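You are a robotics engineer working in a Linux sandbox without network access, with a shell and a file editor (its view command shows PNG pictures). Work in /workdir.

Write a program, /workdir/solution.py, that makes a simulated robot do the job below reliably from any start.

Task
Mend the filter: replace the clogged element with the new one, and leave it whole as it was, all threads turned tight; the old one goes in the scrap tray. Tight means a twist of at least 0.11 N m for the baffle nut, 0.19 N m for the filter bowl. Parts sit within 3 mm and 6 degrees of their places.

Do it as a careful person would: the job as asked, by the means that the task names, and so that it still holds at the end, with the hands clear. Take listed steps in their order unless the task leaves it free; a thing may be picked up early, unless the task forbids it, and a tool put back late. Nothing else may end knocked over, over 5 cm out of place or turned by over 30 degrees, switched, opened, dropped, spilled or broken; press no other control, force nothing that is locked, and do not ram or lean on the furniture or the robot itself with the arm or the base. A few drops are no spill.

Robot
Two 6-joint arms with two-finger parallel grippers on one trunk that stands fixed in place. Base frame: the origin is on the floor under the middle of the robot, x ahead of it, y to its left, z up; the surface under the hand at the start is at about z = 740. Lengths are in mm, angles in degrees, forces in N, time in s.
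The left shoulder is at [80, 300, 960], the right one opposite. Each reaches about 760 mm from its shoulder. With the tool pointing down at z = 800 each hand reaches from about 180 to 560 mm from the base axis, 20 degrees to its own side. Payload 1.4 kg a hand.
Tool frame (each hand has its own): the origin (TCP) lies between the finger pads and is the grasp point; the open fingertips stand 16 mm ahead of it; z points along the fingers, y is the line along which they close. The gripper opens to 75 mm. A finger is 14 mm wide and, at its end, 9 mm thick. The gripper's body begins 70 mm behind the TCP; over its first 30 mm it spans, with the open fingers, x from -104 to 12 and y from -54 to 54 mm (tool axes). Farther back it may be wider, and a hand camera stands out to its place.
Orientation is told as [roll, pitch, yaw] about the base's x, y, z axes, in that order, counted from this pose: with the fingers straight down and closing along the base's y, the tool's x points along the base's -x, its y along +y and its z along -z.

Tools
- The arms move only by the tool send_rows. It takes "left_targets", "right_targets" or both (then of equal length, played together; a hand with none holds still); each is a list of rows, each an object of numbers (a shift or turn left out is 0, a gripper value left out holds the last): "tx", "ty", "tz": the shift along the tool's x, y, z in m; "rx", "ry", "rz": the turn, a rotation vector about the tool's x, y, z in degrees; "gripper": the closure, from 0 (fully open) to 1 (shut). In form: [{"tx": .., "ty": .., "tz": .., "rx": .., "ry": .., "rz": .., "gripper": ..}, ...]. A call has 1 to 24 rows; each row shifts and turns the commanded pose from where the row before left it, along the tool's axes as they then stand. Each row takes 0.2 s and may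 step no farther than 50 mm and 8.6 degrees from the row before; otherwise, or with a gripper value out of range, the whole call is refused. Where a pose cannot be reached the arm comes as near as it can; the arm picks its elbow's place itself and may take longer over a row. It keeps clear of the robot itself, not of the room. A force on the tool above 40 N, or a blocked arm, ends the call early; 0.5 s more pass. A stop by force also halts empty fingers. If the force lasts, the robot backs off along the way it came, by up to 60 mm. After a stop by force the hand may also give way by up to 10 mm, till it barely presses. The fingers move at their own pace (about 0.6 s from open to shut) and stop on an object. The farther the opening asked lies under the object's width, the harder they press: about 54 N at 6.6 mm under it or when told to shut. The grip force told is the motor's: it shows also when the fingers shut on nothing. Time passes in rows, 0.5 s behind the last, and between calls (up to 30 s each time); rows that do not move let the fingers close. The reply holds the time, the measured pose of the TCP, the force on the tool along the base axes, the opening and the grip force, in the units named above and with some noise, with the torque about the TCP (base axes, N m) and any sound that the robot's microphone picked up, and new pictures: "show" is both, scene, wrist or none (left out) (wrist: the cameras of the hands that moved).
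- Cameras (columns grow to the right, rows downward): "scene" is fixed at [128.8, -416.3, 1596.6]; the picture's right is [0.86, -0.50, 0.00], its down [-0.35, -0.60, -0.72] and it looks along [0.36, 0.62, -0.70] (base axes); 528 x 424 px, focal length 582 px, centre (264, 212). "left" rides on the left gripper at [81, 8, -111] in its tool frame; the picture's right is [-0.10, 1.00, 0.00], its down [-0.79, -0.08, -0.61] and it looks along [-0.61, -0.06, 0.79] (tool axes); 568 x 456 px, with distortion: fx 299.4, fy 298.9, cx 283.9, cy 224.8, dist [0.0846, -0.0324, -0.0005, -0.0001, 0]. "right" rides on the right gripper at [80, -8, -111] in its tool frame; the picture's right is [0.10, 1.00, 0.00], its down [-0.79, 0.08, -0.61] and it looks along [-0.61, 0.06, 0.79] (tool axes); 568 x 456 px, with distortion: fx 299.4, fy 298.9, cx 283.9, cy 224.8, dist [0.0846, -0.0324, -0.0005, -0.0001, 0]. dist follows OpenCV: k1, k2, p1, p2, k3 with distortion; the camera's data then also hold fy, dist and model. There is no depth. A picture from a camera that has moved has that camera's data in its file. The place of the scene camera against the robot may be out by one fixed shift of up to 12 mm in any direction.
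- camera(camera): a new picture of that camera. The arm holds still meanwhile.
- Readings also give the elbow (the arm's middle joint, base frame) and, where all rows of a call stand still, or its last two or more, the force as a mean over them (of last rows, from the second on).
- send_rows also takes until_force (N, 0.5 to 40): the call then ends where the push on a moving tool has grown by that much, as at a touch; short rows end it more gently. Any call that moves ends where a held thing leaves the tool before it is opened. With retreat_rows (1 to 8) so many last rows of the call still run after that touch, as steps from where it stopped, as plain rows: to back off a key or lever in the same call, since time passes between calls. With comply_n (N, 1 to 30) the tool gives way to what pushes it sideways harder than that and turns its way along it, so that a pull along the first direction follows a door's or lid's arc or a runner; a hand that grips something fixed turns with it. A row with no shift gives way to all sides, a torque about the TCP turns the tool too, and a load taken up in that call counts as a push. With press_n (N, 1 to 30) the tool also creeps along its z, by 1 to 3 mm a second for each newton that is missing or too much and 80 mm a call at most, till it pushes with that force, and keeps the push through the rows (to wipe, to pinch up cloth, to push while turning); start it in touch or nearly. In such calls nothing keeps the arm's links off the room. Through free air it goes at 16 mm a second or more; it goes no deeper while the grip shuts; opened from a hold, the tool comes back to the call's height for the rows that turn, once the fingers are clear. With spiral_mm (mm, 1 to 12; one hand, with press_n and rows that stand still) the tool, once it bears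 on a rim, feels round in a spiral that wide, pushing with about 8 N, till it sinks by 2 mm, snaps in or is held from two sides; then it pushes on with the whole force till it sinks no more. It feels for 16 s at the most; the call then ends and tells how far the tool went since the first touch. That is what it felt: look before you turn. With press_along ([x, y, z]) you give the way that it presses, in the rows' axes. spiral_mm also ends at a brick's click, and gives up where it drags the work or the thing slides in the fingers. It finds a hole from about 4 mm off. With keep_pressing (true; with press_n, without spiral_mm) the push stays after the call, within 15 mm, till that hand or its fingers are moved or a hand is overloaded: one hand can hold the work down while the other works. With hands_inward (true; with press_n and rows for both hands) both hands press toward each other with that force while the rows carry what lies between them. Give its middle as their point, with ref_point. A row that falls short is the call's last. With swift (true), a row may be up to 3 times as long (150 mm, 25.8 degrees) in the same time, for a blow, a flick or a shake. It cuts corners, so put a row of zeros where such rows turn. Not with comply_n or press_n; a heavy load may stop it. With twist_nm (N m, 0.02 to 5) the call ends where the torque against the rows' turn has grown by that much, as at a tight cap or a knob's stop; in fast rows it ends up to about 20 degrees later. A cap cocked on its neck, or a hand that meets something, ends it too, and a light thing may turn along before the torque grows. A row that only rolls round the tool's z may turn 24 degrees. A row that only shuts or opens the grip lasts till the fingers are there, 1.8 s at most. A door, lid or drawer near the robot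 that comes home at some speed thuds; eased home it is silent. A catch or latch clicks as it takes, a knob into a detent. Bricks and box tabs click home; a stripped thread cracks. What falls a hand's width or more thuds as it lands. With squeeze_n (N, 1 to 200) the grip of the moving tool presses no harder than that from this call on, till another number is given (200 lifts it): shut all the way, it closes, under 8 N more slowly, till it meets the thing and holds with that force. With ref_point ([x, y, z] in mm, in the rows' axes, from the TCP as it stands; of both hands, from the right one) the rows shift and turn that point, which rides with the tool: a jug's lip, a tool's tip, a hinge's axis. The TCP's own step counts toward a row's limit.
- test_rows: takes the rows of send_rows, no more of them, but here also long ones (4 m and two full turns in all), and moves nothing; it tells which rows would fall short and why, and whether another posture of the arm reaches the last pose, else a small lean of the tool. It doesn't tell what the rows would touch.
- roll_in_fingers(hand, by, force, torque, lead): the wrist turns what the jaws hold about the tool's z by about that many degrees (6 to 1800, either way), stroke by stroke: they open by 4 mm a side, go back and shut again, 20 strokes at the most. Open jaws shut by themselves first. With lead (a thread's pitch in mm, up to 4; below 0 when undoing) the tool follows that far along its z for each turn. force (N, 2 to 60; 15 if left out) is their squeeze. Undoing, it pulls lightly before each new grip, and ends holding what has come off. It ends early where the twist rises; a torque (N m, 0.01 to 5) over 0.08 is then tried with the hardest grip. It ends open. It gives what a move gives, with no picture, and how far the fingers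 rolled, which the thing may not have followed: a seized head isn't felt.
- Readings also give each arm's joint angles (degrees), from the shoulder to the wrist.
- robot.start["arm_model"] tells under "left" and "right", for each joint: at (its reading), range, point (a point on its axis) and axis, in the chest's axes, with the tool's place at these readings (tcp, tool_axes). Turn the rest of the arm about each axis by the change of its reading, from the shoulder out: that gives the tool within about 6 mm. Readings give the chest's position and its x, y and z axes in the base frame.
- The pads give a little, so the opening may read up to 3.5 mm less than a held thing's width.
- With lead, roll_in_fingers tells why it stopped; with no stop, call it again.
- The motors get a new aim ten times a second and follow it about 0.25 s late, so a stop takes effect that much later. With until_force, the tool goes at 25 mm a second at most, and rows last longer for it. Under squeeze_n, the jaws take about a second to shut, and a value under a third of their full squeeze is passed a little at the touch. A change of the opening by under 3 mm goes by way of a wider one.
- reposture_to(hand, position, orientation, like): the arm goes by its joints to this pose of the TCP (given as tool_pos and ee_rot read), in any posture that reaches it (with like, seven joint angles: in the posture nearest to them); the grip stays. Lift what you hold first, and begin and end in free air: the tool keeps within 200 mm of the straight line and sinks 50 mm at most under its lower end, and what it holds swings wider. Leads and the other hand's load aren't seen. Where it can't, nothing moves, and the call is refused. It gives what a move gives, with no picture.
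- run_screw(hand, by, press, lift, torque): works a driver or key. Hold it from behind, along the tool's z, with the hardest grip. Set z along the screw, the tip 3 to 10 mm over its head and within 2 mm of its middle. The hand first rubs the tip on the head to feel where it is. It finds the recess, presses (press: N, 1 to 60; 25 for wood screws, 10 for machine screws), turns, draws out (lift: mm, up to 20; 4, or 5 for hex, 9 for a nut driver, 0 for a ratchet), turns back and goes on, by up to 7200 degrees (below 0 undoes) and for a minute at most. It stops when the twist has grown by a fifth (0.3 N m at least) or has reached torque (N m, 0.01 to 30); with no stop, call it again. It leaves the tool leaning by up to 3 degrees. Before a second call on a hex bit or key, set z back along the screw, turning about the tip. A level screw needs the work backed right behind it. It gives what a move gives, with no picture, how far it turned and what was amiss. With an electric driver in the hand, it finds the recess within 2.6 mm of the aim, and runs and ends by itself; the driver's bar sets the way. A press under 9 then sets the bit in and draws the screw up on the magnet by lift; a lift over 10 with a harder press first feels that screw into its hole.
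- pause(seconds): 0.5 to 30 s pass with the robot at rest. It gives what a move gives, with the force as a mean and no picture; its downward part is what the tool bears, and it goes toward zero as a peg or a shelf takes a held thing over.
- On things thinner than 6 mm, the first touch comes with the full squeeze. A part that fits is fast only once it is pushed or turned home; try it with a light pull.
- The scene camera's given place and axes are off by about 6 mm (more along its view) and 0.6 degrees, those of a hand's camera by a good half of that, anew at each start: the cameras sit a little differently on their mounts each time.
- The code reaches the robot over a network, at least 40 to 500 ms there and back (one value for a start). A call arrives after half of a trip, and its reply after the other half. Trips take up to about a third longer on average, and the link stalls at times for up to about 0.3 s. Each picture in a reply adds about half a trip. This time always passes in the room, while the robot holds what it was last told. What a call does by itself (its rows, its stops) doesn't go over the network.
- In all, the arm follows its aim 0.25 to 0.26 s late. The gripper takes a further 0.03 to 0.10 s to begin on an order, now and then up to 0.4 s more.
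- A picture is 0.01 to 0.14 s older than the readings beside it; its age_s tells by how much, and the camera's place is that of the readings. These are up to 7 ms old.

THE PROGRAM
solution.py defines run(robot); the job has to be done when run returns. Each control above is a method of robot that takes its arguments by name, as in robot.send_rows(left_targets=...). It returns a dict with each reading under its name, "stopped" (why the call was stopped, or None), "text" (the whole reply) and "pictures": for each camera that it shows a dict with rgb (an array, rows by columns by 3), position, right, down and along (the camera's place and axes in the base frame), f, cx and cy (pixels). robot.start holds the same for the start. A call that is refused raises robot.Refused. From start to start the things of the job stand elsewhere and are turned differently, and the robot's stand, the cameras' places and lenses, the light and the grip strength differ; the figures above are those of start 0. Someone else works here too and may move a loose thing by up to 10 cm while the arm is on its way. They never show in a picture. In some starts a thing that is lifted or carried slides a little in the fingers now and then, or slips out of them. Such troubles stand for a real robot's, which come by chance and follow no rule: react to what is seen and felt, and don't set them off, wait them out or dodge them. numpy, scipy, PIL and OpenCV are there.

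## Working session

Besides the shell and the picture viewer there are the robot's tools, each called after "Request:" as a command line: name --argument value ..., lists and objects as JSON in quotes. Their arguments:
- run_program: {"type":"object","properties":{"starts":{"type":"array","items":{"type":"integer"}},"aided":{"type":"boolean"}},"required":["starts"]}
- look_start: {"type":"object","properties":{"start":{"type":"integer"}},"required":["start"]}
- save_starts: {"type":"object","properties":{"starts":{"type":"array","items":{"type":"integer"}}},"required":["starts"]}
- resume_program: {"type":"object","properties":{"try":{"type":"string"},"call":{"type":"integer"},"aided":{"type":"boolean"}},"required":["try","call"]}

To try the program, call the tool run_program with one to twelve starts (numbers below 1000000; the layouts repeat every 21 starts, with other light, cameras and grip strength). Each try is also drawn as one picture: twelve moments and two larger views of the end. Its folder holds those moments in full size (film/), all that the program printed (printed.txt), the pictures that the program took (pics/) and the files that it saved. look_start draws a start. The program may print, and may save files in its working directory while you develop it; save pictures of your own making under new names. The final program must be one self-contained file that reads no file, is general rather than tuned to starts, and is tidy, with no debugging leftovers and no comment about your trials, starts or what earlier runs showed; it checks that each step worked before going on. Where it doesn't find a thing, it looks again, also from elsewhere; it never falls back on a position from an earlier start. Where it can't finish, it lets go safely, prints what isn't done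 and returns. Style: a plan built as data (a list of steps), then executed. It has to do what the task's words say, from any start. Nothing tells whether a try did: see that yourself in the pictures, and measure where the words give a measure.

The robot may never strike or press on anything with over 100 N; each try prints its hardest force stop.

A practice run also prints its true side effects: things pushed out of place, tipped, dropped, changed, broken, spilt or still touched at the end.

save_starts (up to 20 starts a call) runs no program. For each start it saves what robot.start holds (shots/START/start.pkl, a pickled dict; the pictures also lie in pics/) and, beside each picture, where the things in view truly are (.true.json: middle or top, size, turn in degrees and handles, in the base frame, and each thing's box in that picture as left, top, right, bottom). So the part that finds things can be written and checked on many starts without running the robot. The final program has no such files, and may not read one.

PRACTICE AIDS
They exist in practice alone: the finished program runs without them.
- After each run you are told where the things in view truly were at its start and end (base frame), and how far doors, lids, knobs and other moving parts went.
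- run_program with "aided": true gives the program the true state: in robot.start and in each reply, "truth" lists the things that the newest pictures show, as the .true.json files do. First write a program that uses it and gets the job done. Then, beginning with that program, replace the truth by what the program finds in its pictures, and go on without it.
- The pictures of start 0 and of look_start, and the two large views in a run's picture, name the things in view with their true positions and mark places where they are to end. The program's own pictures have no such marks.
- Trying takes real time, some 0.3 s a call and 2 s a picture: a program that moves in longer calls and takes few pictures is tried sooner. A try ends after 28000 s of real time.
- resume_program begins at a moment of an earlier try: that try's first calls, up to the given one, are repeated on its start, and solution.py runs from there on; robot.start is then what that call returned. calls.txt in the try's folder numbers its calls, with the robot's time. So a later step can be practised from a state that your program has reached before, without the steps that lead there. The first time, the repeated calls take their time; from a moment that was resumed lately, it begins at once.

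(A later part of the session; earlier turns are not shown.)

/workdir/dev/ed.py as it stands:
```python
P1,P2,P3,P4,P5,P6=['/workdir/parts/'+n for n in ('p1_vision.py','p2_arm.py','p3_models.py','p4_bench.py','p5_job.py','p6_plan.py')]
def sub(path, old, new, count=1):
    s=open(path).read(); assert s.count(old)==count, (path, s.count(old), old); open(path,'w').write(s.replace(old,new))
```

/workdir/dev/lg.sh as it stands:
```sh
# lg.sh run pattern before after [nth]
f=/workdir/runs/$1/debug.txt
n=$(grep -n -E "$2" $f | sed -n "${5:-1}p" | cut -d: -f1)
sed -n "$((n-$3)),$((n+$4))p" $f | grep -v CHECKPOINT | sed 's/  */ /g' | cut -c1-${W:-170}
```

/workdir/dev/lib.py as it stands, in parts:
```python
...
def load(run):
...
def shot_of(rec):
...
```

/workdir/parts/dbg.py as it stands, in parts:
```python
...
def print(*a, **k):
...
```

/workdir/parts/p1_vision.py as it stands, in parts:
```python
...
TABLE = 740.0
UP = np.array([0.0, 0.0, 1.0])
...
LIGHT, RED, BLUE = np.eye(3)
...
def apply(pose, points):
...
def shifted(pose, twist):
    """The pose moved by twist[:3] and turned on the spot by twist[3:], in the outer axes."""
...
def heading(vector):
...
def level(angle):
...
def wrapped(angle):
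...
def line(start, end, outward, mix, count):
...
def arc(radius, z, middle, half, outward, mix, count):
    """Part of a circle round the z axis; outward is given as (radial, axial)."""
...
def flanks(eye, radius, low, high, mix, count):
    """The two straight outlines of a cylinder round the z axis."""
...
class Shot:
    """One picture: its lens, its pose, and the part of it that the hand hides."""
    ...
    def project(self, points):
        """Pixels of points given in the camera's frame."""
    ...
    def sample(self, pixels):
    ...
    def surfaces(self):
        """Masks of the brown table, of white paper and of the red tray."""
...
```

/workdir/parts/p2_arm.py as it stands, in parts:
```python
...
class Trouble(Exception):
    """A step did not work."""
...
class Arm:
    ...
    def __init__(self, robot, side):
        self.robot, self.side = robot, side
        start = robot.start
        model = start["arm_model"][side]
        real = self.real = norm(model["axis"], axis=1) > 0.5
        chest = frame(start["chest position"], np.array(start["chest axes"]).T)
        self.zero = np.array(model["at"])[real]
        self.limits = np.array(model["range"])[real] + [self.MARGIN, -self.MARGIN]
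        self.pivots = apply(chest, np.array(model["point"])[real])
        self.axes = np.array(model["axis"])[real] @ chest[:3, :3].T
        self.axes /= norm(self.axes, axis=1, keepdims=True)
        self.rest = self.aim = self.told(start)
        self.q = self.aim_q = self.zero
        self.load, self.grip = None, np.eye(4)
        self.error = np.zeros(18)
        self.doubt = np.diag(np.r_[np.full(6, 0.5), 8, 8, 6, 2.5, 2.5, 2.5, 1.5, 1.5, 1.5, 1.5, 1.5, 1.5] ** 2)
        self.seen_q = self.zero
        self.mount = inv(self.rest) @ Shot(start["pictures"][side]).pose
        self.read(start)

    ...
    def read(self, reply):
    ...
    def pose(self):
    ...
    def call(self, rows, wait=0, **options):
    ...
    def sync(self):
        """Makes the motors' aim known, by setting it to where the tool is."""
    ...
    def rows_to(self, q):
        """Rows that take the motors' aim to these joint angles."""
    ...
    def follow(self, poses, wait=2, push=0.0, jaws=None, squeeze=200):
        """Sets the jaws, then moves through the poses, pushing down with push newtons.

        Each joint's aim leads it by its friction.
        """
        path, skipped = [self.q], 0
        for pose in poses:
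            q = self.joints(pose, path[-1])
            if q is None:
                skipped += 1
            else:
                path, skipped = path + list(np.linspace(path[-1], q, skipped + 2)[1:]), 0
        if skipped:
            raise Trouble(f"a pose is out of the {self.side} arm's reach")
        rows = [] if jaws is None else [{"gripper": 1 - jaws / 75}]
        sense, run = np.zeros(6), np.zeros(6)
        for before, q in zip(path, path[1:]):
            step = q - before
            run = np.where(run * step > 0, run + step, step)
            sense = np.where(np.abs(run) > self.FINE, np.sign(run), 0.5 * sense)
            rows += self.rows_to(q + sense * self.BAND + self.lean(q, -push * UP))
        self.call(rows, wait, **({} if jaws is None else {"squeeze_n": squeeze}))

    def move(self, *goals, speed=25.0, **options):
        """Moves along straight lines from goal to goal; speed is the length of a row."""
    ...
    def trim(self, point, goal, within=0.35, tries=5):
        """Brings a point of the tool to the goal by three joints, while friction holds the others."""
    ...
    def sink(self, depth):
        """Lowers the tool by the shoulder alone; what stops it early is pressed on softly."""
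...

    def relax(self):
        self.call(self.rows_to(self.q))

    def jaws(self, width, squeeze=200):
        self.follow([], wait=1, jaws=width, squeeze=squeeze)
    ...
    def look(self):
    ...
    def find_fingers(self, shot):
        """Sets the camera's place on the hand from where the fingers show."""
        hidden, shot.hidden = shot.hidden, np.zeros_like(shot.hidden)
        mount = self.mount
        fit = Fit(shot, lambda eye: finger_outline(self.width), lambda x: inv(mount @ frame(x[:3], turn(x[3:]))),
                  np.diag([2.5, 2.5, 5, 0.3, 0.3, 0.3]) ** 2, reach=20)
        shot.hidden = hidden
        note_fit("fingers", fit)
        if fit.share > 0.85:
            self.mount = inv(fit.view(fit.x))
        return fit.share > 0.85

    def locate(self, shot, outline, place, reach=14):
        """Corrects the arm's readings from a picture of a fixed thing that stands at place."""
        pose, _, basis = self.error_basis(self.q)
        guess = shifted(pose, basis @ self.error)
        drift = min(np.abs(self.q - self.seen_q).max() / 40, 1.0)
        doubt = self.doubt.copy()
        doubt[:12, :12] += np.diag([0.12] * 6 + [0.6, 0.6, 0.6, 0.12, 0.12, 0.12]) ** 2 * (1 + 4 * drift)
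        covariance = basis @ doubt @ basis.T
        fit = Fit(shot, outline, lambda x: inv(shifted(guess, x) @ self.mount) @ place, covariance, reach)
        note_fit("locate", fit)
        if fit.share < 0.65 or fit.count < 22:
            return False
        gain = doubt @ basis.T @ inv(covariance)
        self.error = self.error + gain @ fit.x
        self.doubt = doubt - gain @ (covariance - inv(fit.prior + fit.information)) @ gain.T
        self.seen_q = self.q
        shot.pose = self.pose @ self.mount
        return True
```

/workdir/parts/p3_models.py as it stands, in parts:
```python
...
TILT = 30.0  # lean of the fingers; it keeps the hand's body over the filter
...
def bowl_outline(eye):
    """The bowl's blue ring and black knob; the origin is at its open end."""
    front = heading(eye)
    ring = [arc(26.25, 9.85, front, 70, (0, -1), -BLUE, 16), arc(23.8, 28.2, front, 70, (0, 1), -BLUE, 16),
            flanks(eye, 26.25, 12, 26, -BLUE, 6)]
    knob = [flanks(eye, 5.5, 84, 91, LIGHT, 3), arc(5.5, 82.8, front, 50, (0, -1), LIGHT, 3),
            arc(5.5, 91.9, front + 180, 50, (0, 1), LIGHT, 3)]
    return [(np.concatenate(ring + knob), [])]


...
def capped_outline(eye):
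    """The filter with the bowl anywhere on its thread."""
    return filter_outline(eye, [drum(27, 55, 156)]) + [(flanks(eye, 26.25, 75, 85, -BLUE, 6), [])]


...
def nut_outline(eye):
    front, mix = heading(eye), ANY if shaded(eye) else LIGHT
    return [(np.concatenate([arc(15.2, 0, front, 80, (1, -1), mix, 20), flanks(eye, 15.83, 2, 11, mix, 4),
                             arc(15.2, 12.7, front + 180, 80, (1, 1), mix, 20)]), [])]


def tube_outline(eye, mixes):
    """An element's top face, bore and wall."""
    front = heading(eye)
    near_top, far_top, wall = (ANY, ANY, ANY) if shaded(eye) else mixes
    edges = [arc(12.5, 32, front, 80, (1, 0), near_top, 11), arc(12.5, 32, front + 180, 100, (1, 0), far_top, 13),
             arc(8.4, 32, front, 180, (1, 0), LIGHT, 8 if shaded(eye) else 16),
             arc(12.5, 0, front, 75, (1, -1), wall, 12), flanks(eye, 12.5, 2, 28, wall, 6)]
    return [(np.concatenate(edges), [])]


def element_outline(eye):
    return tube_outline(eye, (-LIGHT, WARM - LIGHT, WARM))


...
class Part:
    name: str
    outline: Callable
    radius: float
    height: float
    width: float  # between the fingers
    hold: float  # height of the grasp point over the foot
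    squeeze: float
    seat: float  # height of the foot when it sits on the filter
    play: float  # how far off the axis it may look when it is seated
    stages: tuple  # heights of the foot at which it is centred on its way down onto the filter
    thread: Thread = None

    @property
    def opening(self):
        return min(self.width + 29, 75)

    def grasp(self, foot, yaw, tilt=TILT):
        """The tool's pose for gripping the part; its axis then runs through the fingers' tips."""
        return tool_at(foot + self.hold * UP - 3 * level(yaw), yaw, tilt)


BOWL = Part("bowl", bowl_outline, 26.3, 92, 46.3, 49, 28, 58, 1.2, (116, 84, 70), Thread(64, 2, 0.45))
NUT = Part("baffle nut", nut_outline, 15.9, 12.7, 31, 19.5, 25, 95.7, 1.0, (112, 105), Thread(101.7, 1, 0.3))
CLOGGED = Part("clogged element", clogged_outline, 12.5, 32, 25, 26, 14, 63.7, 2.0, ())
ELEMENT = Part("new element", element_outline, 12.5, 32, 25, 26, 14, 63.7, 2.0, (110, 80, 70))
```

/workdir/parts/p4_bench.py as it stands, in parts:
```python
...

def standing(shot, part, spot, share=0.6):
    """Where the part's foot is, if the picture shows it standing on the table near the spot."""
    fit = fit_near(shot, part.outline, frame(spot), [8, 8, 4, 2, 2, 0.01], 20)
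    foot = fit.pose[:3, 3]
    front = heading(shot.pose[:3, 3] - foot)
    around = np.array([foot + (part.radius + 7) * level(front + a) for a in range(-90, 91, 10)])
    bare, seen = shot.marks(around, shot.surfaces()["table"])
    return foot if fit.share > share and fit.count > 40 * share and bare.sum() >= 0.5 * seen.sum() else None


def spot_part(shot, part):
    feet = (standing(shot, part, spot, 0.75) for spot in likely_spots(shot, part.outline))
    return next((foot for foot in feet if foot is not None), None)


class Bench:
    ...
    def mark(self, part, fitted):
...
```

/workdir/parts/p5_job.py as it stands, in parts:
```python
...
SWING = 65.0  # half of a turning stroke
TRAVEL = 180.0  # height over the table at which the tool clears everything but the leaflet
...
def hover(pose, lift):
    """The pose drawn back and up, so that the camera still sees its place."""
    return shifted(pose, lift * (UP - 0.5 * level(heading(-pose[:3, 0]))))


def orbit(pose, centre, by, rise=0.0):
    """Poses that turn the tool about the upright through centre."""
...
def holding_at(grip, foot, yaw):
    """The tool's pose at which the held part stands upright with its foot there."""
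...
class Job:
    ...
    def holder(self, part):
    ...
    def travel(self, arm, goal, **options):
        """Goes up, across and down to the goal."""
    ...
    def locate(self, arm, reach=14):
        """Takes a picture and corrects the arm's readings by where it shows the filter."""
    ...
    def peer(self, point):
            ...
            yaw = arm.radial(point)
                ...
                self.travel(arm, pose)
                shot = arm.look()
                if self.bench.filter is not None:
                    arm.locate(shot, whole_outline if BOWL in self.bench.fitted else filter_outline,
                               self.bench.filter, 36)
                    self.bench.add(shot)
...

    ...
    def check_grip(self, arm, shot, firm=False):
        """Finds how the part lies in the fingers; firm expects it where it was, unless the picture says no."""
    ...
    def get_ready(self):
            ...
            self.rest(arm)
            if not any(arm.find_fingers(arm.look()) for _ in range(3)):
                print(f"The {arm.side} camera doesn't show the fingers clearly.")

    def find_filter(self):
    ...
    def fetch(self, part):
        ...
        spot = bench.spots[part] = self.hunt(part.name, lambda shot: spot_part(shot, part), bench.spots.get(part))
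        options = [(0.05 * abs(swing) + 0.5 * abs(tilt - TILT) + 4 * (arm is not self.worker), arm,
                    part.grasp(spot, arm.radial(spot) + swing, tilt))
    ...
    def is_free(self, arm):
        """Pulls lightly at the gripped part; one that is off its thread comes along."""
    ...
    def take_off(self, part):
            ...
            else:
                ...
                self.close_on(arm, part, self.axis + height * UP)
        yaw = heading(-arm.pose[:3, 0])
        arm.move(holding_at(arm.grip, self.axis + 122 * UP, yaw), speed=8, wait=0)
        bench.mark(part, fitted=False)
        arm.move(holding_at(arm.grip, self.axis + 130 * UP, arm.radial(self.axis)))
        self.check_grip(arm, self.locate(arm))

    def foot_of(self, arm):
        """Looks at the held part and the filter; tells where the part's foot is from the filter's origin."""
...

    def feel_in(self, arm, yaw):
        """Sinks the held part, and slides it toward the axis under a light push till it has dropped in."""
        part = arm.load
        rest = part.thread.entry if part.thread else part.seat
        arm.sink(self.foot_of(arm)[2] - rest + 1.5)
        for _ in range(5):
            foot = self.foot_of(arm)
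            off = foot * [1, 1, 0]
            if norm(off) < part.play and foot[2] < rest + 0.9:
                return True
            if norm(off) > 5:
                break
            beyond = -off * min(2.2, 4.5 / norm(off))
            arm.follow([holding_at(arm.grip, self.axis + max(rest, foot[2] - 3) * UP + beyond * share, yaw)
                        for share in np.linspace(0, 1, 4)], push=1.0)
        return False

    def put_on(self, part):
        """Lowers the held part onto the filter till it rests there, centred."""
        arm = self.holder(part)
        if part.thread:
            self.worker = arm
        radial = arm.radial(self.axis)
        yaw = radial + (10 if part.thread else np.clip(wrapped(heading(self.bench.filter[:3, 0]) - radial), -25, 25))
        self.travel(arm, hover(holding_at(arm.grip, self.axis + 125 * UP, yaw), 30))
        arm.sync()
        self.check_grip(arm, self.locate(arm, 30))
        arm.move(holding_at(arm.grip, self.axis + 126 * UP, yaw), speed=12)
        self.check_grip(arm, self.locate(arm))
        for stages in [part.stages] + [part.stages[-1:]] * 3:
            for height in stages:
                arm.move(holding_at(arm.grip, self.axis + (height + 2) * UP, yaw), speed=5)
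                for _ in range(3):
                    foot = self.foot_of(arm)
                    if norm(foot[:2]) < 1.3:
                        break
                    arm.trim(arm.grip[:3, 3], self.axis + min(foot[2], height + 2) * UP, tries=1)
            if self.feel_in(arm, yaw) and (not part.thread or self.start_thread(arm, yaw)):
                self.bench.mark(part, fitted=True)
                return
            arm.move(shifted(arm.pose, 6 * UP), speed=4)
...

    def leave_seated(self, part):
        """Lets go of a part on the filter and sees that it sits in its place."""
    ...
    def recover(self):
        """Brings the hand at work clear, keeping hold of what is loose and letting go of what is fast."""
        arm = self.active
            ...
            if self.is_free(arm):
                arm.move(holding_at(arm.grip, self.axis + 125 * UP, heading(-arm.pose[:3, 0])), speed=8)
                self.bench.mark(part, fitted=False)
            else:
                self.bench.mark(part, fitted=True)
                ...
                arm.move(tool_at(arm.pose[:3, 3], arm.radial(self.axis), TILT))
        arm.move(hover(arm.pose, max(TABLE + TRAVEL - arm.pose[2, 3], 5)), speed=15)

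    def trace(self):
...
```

Request:
run_program --starts '[2]' --aided true

```text
start 2: the program ran to its end; ended at 34 s after 80 calls; force stops 0; side effects: none; picture: runs/027_start2/film.png
truly, at the start (base frame, mm): element middle [556.0, -30.0, 756.0], turned -156.0 degrees; baffle nut middle [498.0, 120.0, 842.0], turned -90.0 degrees; filter bowl middle [498.0, 120.0, 844.0], turned -90.0 degrees; clogged element middle [498.0, 120.0, 820.0], turned -90.0 degrees; scrap tray top [528.0, 320.0, 744.0], turned -90.0 degrees; scrap tray middle [528.0, 320.0, 757.0], turned -90.0 degrees; feed cylinder middle [498.0, -533.0, 754.0], turned -90.0 degrees; pusher middle [588.0, -597.0, 752.0], turned -90.0 degrees
truly, at the end (base frame, mm): element middle [556.0, -30.0, 756.0], turned -156.0 degrees; baffle nut middle [498.0, 120.0, 842.0], turned -90.0 degrees; filter bowl middle [498.0, 120.0, 844.0], turned -90.0 degrees; clogged element middle [498.0, 120.0, 820.0], turned -90.0 degrees; scrap tray top [528.0, 320.0, 744.0], turned -90.0 degrees; scrap tray middle [528.0, 320.0, 757.0], turned -90.0 degrees; feed cylinder middle [498.0, -533.0, 754.0], turned -90.0 degrees
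left 20 -110 ['every row is in reach', 'every row is in reach']
left 20 -67 ['every row is in reach', 'every row is in reach']
left 20 0 ['every row is in reach', 'every row is in reach']
left 20 30 ['every row is in reach', 'every row is in reach']
left 20 67 ['every row is in reach', 'every row is in reach']
left 20 100 ['every row is in reach', 'every row is in reach']
left 55 -110 ['every row is in reach', 'every row is in reach']
left 55 -67 ['every row is in reach', 'every row is in reach']
left 55 0 ['every row is in reach', 'every row is in reach']
left 55 30 ['every row is in reach', 'every row is in reach']
left 55 67 ['every row is in reach', 'every row is in reach']
left 55 100 ['every row is in reach', 'every row is in reach']
left 78 -110 ['every row is in reach', 'every row is in reach']
left 78 -67 ['every row is in reach', 'every row is in reach']
left 78 0 ['every row is in reach', 'every row is in reach']
left 78 30 ['every row is in reach', 'every row is in reach']
left 78 67 ['every row is in reach', 'every row is in reach']
left 78 100 ['every row is in reach', 'every row is in reach']
right 55 -110 ['every row is in reach', 'every row is in reach']
right 55 -67 ['every row is in reach', 'every row is in reach']
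right 55 0 ['every row is in reach', 'every row is in reach']
right 55 30 ['every row is in reach', 'every row is in reach']
right 55 67 ['every row is in reach', 'every row is in reach']
right 55 100 ['every row is in reach', 'every row is in reach']
```

```bash
cd /workdir && python3 - <<'E'
import sys;sys.path.insert(0,'dev')
from lib import *
for run in ('026_start4','026_start0','026_start9','026_start10','026_start11'):
    d=pickle.load(open(f'runs/{run}/log.pkl','rb'));print(run)
    for w0,w1 in ((44,48),(28,33),(55,80)):
      for sg in (1,-1):
        X=[np.r_[l['q'][4],(l['aim']-l['q'])[3:],l['reply']['left_ft_torque']] for l in d['log'] if l['side']=='l'+'eft' and sg*l['q'][5]>60 and w0<l['reply']['left_width']<w1 and np.abs(l['aim']-l['q']).max()<9 and np.abs(l['aim']-l['q'])[5]>.3]
        if X: print(' w',w0,'side',sg,len(X),np.median(X,0))
d=pickle.load(open(f'runs/026_start4/log.pkl','rb'))
print([l['reply']['text'] for l in d['log'] if 'reach' in l['reply']['text']][0][:600])
E
```

```text
026_start4
 w 44 side 1 16 [116.25   1.08   0.62   0.05  -0.28  -0.01  -0.06]
 w 28 side 1 32 [117.18   1.05   1.18   1.13  -0.02   0.04  -0.03]
 w 55 side -1 27 [61.38  0.97 -0.94 -0.67  0.02 -0.01  0.02]
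026_start0
 w 44 side 1 14 [116.25   1.49   2.36   0.7   -0.24   0.01  -0.04]
 w 28 side 1 28 [117.23   0.9    1.14   1.11  -0.03   0.07  -0.04]
 w 55 side -1 26 [61.27  0.79 -1.   -0.85  0.02 -0.01  0.02]
026_start9
 w 44 side 1 20 [117.86   1.39   0.97   1.12  -0.01   0.13  -0.02]
 w 44 side -1 10 [63.17  0.92 -1.06 -1.26  0.11  0.09  0.06]
 w 28 side 1 35 [119.28   1.22   0.42  -0.37   0.04   0.03  -0.02]
 w 28 side -1 20 [62.95  1.26 -1.12 -1.09  0.07  0.09  0.06]
 w 55 side 1 25 [118.81   1.1    0.71   0.76  -0.02   0.    -0.03]
 w 55 side -1 28 [62.73  1.02 -0.67 -0.84  0.01 -0.02  0.02]
026_start10
 w 44 side 1 19 [114.88   1.52   0.05  -0.31   0.08   0.28  -0.04]
 w 28 side 1 28 [114.98   1.47   1.32   1.38   0.1    0.08  -0.03]
 w 55 side -1 26 [59.5   1.16 -0.87 -0.74  0.02 -0.03  0.03]
026_start11
 w 44 side 1 16 [114.95   1.43   1.14   1.13   0.02   0.22  -0.04]
 w 44 side -1 8 [60.11  1.31 -0.98 -1.55  0.17  0.33  0.06]
 w 28 side 1 28 [115.14   1.43   1.04   1.35   0.15   0.06  -0.02]
 w 28 side -1 20 [59.88  1.25 -1.21 -0.95  0.07  0.1   0.04]
 w 55 side 1 26 [115.12   0.77   0.87   0.64  -0.03   0.01  -0.02]
 w 55 side -1 27 [59.76  1.1  -0.83 -0.65  0.01 -0.03  0.02]
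time: 87.1
left_tool_pos: [495.9, 115.1, 849.1]
left_ee_rot: [-0.2, -28.0, 43.0]
left_force: [-0.3, 0.1, -0.1]
left_ft_torque: [0.01, 0.01, 0.01]
left_width: 74.8
left_grasp_force: 0.1
left_joint angles: [27.4, 43.3, 0.0, 74.8, 51.6, 116.2, 68.0]
left_elbow: [237.7, 208.7, 1150.4]
left hand out of reach, approached as far as the arm can: row 1 (row 1: the arm can't take that pose from this posture; short by 0.0 mm and 3.0 degrees)
right_tool_pos: [288.6, -320.3, 980.1]
right_ee_rot: [-0.1, -15.0, -0.3]
right_force: [-0.1, 0.0, 1.0]
right_ft_torque: [0.01, 0.02, -0.06]
right_width: 74.8
right_g
```

```bash
cd /workdir && free -m | head -2 && python3 - <<'E'
exec(open('/workdir/dev/ed.py').read())
sub(P2,'''rows = [] if jaws is None else [{"gripper": 1 - jaws / 75}]''','''rows = [] if jaws is None else self.rows_to(self.q) + [{"gripper": 1 - jaws / 75}]''')
sub(P2,'''        if fit.share < 0.65 or fit.count < 22:''','''        if fit.share < (0.65 if fit.count >= 22 else 0.85) or fit.count < 10:''')
sub(P2,'''        """Sets the camera's place on the hand from where the fingers show."""
        hidden, shot.hidden = shot.hidden, np.zeros_like(shot.hidden)
        mount = self.mount
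''','''        """Sets the camera's place on the hand from where the fingers show, unless they have shown more clearly."""
        hidden, shot.hidden = shot.hidden, np.zeros_like(shot.hidden)
        mount = self.told_mount
''')
sub(P2,'''        if fit.share > 0.85:
            self.mount = inv(fit.view(fit.x))
        return fit.share > 0.85
''','''        if fit.share > self.mount_share:
            self.mount, self.mount_share = inv(fit.view(fit.x)), fit.share
            shot.pose = self.pose @ self.mount
''')
sub(P2,'''        self.mount = inv(self.rest) @ Shot(start["pictures"][side]).pose
''','''        self.mount = self.told_mount = inv(self.rest) @ Shot(start["pictures"][side]).pose
        self.mount_share = 0.7
''')
sub(P5,'''            if not any(arm.find_fingers(arm.look()) for _ in range(3)):
                print(f"The {arm.side} camera doesn't show the fingers clearly.")
''','''            arm.find_fingers(arm.look())
''')
sub(P5,'''                shot = arm.look()
                if self.bench.filter is not None:''','''                shot = arm.look()
                if arm.mount_share < 0.9 and arm.width > 70:
                    arm.find_fingers(shot)
                if self.bench.filter is not None:''')
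sub(P5,'''    """The pose drawn back and up, so that the camera still sees its place."""
    return shifted(pose, lift * (UP - 0.5 * level(heading(-pose[:3, 0]))))
''','''    """The pose drawn back along the fingers till it is higher by lift; the camera still sees its place."""
    return shifted(pose, lift * pose[:3, 2] / pose[2, 2])
''')
sub(P5,'''        yaw = heading(-arm.pose[:3, 0])
        arm.move(holding_at(arm.grip, self.axis + 122 * UP, yaw), speed=8, wait=0)
        bench.mark(part, fitted=False)
        arm.move(holding_at(arm.grip, self.axis + 130 * UP, arm.radial(self.axis)))
        self.check_grip(arm, self.locate(arm))
''','''        self.lift_off(arm)
        self.check_grip(arm, self.locate(arm))

    def lift_off(self, arm):
        """Draws a part that is free up the filter's axis, swinging the hand back once it is off its thread."""
        clear = max((arm.pose @ arm.grip)[2, 3] - TABLE, arm.load.seat + 16)
        arm.move(holding_at(arm.grip, self.axis + clear * UP, heading(-arm.pose[:3, 0])),
                 holding_at(arm.grip, self.axis + 128 * UP, arm.radial(self.axis)), speed=8)
        self.bench.mark(arm.load, fitted=False)
''')
sub(P5,'''                arm.move(holding_at(arm.grip, self.axis + 125 * UP, heading(-arm.pose[:3, 0])), speed=8)
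                self.bench.mark(part, fitted=False)
''','''                self.lift_off(arm)
''')
sub(P5,'''        arm.move(hover(arm.pose, max(TABLE + TRAVEL - arm.pose[2, 3], 5)), speed=15)
''','''''')
sub(P5,'''"""Brings the hand at work clear, keeping''','''"""Frees the hand at work, keeping''')
s=open(P5).read()
a=s.index('    def feel_in('); b=s.index('    def leave_seated(')
s=s[:a]+'''    def feel_in(self, arm, yaw):
        """Sinks the held part, and slides it across the axis under a light push till it has dropped in.

        The picture tells least along the line of sight, so the slides keep near that line.
        """
        part = arm.load
        rest = part.thread.entry if part.thread else part.seat
        arm.sink(self.foot_of(arm)[2] - rest + 1.5)
        for overshoot in (3, 4, 5, 6, None):
            foot = self.foot_of(arm)
            off = foot * [1, 1, 0]
            if norm(off) < 2.5 and foot[2] < rest + part.slack + 0.7 * (overshoot is None):
                return True
            if norm(off) > 5 or overshoot is None:
                return False
            way = off + 0.7 * np.sign(off @ level(yaw)) * level(yaw)
            middle = self.axis + max(rest, foot[2] - 2) * UP
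            arm.follow([holding_at(arm.grip, middle - way / norm(way) * beyond, yaw)
                        for beyond in np.linspace(0, overshoot, 4)], push=1.0)

    def put_on(self, part):
        """Lowers the held part onto the filter till it rests there, centred, or its thread has taken."""
        arm = self.holder(part)
        if part.thread:
            self.worker = arm
        radial = arm.radial(self.axis)
        yaw = radial + (10 if part.thread else np.clip(wrapped(heading(self.bench.filter[:3, 0]) - radial), -25, 25))
        self.travel(arm, hover(holding_at(arm.grip, self.axis + 70 * UP, yaw), 80))
        arm.sync()
        self.check_grip(arm, self.locate(arm, 30))
        arm.move(holding_at(arm.grip, self.axis + 128 * UP, yaw), speed=12, wait=0)
        for stages in [part.stages] + [part.stages[-1:]] * 3:
            for height in stages:
                arm.move(holding_at(arm.grip, self.axis + (height + 2) * UP, yaw), speed=5)
                for _ in range(3):
                    foot = self.foot_of(arm)
                    if norm(foot[:2]) < (1.4 if height == stages[-1] else 2.5):
                        break
                    arm.trim(arm.grip[:3, 3], self.axis + min(foot[2], height + 2) * UP, tries=1)
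            if self.feel_in(arm, yaw) and (not part.thread or self.start_thread(arm, yaw)):
                self.bench.mark(part, fitted=True)
                return
            above = self.axis + (stages[-1] + 6) * UP
            arm.move(*[holding_at(arm.grip, above, to) for to in (heading(-arm.pose[:3, 0]), yaw)], speed=5)
        raise Trouble(f"the {part.name} doesn't go into its place")

    def start_thread(self, arm, yaw):
        """Turns the seated part under a light push; tells whether its thread has taken."""
        start = holding_at(arm.grip, self.axis + arm.load.thread.entry * UP, yaw)
        arm.follow(orbit(start, self.axis, arm.radial(self.axis) - SWING - yaw), push=2.0)
        return not self.is_free(arm)

'''+s[b:]
open(P5,'w').write(s)
sub(P3,'''    play: float  # how far off the axis it may look when it is seated''','''    slack: float  # how much too high it may look once it has dropped in''')
sub(P3,"58, 1.2, (116","58, 1.6, (116")
sub(P3,"95.7, 1.0, (112","95.7, 1.1, (112")
sub(P3,"63.7, 2.0,","63.7, 0.9,",2)
sub(P3,'''    ring = [arc(26.25, 9.85, front, 70, (0, -1), -BLUE, 16), arc(23.8, 28.2, front, 70, (0, 1), -BLUE, 16),
            flanks(eye, 26.25, 12, 26, -BLUE, 6)]''','''    ring = [arc(26.15, 9.9, front, 70, (0, -1), -BLUE, 16), arc(23.7, 28.15, front, 70, (0, 1), -BLUE, 16),
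            flanks(eye, 26.15, 12, 26, -BLUE, 6)]''')
sub(P3,"flanks(eye, 26.25, 75","flanks(eye, 26.15, 75")
sub(P3,'''[arc(15.2, 0, front, 80, (1, -1), mix, 20), flanks(eye, 15.83, 2, 11, mix, 4),
                             arc(15.2, 12.7, front + 180''','''[arc(15.3, 0, front, 80, (1, -1), mix, 20), flanks(eye, 15.9, 2, 11, mix, 4),
                             arc(15.3, 12.8, front + 180''')
s=open(P3).read(); a=s.index('def tube_outline'); b=s.index('def element_outline'); open(P3,'w').write(s[:a]+s[a:b].replace('12.5','12.57')+s[b:])
sub(P4,'''def standing(shot, part, spot, share=0.6):
    """Where the part's foot is, if the picture shows it standing on the table near the spot."""
''','''def standing(shot, part, spot, expected=True):
    """Where the part's foot is, if the picture shows it standing on the table near the spot.

    Where it is expected, either a clear outline or bare table round it will do; elsewhere it takes both.
    """
''')
sub(P4,'''    return foot if fit.share > share and fit.count > 40 * share and bare.sum() >= 0.5 * seen.sum() else None
''','''    signs = fit.share > 0.75 and fit.count > 30, bare.sum() >= 0.5 * seen.sum()
    return foot if fit.share > 0.6 and fit.count > 24 and (any if expected else all)(signs) else None
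''')
sub(P4,"standing(shot, part, spot, 0.75)","standing(shot, part, spot, expected=False)")
sub(P5,"0.5 * abs(tilt - TILT) + 4","0.7 * abs(tilt - TILT) + 6 * (tilt > TILT) + 6")
E
sed -n '/def leave_seated/,/def run_down/p' parts/p5_job.py; grep -n "relax" parts/p5_job.py
```

```text
               total        used        free      shared  buff/cache   available
Mem:            3987         278        3809          13          46        3709
    def leave_seated(self, part):
        """Lets go of a part on the filter and sees that it sits in its place."""
        arm = self.active
        arm.relax()
        self.let_go(arm, part.opening)
        if part.thread:
            self.regrip(part, part.seat + 1, 0)
        arm.move(hover(arm.pose, 14), speed=8)
        pose = self.on_filter(self.locate(arm), part, part.seat)
        note_text(f"seated {None if pose is None else pose[:3, 3]}")
        note_truth(self.robot)
        if pose is None or norm(pose[:2, 3]) > 2.5 or abs(pose[2, 3] - part.seat) > 2:
            raise Trouble(f"the {part.name} doesn't sit in its place")

    def run_down(self, part):
241:        arm.relax()
421:        arm.relax()
```

```bash
cd /workdir && python3 - <<'E'
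exec(open('/workdir/dev/ed.py').read())
sub(P5,"        arm.relax()\n","",2)
sub(P2,'''    def relax(self):
        self.call(self.rows_to(self.q))

''','')
sub(P2,'''"""Sets the jaws, then moves''','''"""Eases the joints and sets the jaws, then moves''')
E
sh dev/lg.sh 026_start4 "Trouble at 'let" 4 0; python3 - <<'E'
import sys;sys.path.insert(0,'/workdir/dev')
from lib import *
import re
# summary of fit shares by step, lowest first
for s in (0,4,5,7,9,10,11):
    d=load(f'026_start{s}')
    low=[(i,r['time'],f[0],round(f[3],2)) for i,r in enumerate(d['shots']) for f in r['fits'][:2] if .3<f[3]<.72 and r['pose'][2,3]<960]
    print(s,len(d['shots']),len(low),[(i,n[0],float(x)) for i,t,n,x in low][:28])
E
```

```text
 251 t=578.8 r p=[ 424.8 -145.13 760.17] lead=[-0.5 1.06 -0.87 -0.93 -0.8 -0.17] F=[0.0, -0.2, 0.7] T=[-0.04, 0.03, -0.02] w=23.8 g=13.0 
 252 t=579.6 r p=[ 424.63 -145.13 760.41] lead=[-0.02 0.07 -0.06 0.01 -0.02 0.02] F=[0.0, -0.9, -0.3] T=[0.0, 0.0, -0.01] w=23.8 g=12.4 
 253 t=580.9 r p=[ 424.65 -145.2 760.45] lead=[-0.03 0.08 -0.06 0.01 -0.08 0.02] F=[-0.5, 0.4, -0.4] T=[-0.04, 0.0, 0.02] w=53.6 g=0.1 
 254 t=583.2 r p=[ 388.99 -160.31 842.97] lead=[ 0.05 -0.82 0.6 1.22 0.11 0.12] F=[1.9, 0.8, -0.8] T=[0.0, -0.01, 0.0] w=53.6 g=0.1 
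Trouble at 'let go safely': the new element doesn't stand where it was put.
0 48 3 [(28, 'n', 0.67), (29, 'n', 0.71), (32, 'n', 0.69)]
4 51 0 []
5 242 1 [(91, 'n', 0.71)]
7 133 2 [(90, 'n', 0.67), (110, 'n', 0.66)]
9 155 1 [(29, 'n', 0.7)]
10 77 1 [(29, 'n', 0.66)]
11 107 2 [(29, 'n', 0.69), (33, 'n', 0.33)]
```

```bash
cd /workdir && python3 dev/tr.py 4 1.3 130,0,440,280 026_start4:6 026_start4:6:1 026_start0:#28 026_start0:#32 026_start7:#90 026_start9:#29 026_start11:#34 026_start11:#35
```

```text
(no output)
```

View /workdir/dev/z.png

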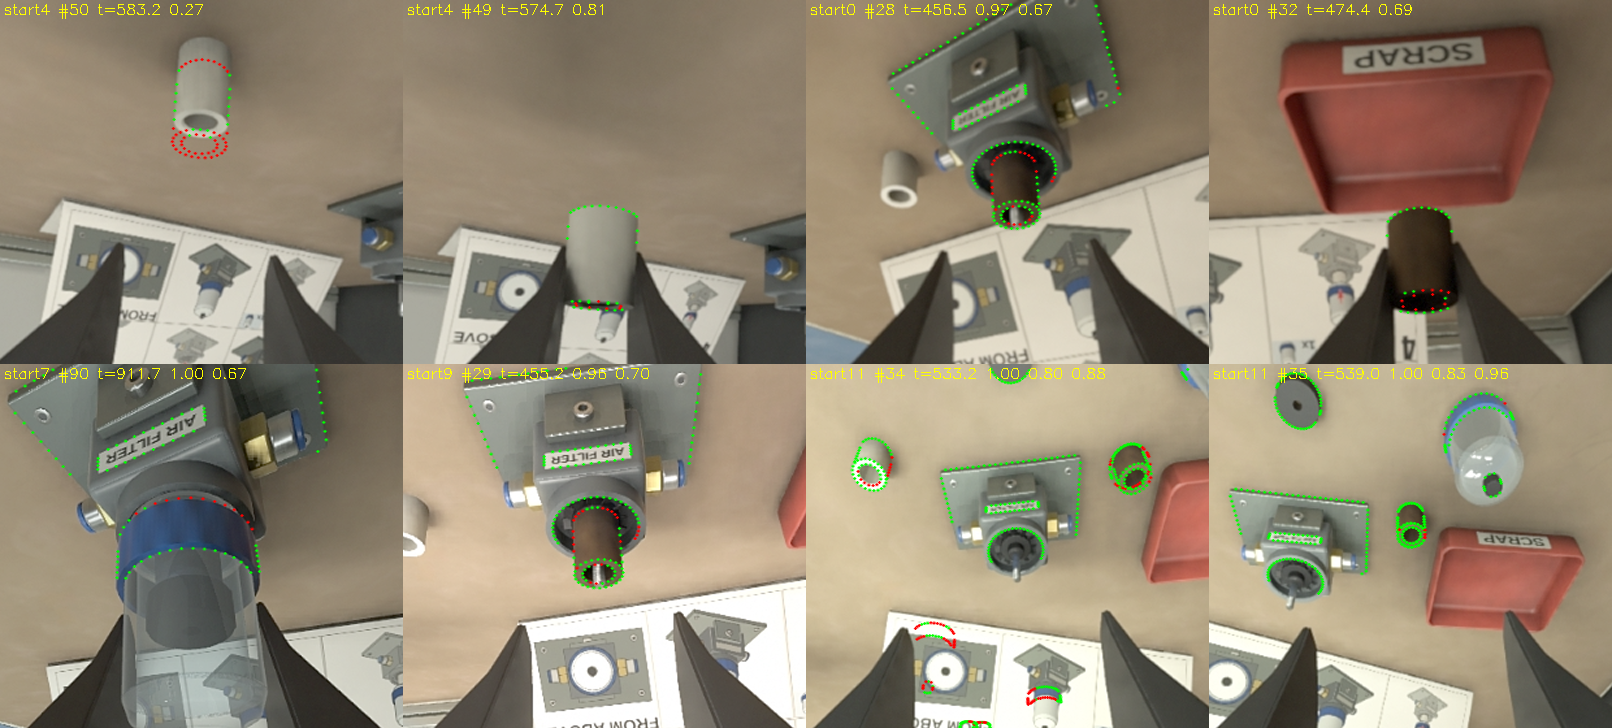

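```bash
cd /workdir && cat > dev/tone.py <<'E'
import sys;sys.path.insert(0,'/workdir/dev')
from lib import *
import builtins
def tone(shot,part,pose):
    eye=apply(inv(pose),shot.pose[:3,3])
    pts=np.array([part.radius*level(heading(eye)+a)+z*part.height*UP for a in (-40,-20,0,20,40) for z in (.3,.5,.7)])
    c=shot.sample(shot.project(apply(inv(shot.pose)@pose,pts))[None])[0]
    t=np.median(shot.channels[shot.surfaces()['table']],0)
    m=np.median(c,0)
    return m[0]/t[0], m[1]/m[0]-t[1]/t[0], m[2]/m[0]-t[2]/t[0]
note_fit=lambda *a:None
import lib;lib.note_fit=note_fit
for s in (0,4,5,7,9,10,11):
    d=load(f'026_start{s}');out={ELEMENT:[],CLOGGED:[],NUT:[]}
    for i,r in enumerate(d['shots'][:70]):
        T={t['name']:t for t in r['truth'] or [] if 'centre' in t}
        sh=None
        for f in r['fits']:
            if f[0]!='near' or f[3]<.75: continue
            sh=sh or shot_of(r)
            sh.pose=r['pose']@r['mount']
            p=sh.pose@f[1]
            for part,n in ((ELEMENT,'element'),(CLOGGED,'clogged element'),(NUT,'baffle nut')):
                if n in T and norm(np.array(T[n]['centre'])-p[:3,3]-part.height/2*UP)<28 and T[n]['centre'][2]<790: out[part].append(tone(sh,part,p))
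    print(s,*[f"{p.name[:5]} n={len(v)} {np.min(v,0)} {np.max(v,0)}" for p,v in out.items() if v],sep='\n   ')
E
python3 dev/tone.py
```

```text
0
   new e n=12 [ 0.74 -0.15  0.11] [ 1.44 -0.1   0.16]
   baffl n=1 [ 0.06  0.03 -0.1 ] [ 0.06  0.03 -0.1 ]
4
   new e n=11 [ 0.9  -0.13  0.1 ] [ 1.35 -0.1   0.14]
   baffl n=1 [ 0.1  -0.09  0.16] [ 0.1  -0.09  0.16]
5
   new e n=9 [ 0.92 -0.14  0.09] [ 1.18 -0.09  0.16]
   baffl n=7 [ 0.05 -0.05 -0.11] [0.2  0.13 0.06]
7
   new e n=11 [ 0.7  -0.14  0.06] [ 1.04 -0.06  0.15]
   baffl n=8 [ 0.04 -0.07 -0.14] [0.15 0.08 0.09]
9
   new e n=11 [ 0.73 -0.13  0.1 ] [ 1.22 -0.09  0.15]
   baffl n=16 [ 0.04 -0.15 -0.07] [0.19 0.05 0.19]
10
   new e n=10 [ 0.93 -0.14  0.11] [ 1.32 -0.13  0.13]
   clogg n=2 [ 0.36  0.32 -0.25] [ 0.36  0.34 -0.25]
   baffl n=18 [ 0.04 -0.05 -0.17] [0.23 0.14 0.06]
11
   new e n=13 [ 0.44 -0.12  0.  ] [ 1.   -0.04  0.13]
   clogg n=7 [ 0.31  0.14 -0.2 ] [ 0.36  0.17 -0.13]
   baffl n=10 [ 0.08 -0.16  0.  ] [ 0.59 -0.01  0.26]
```

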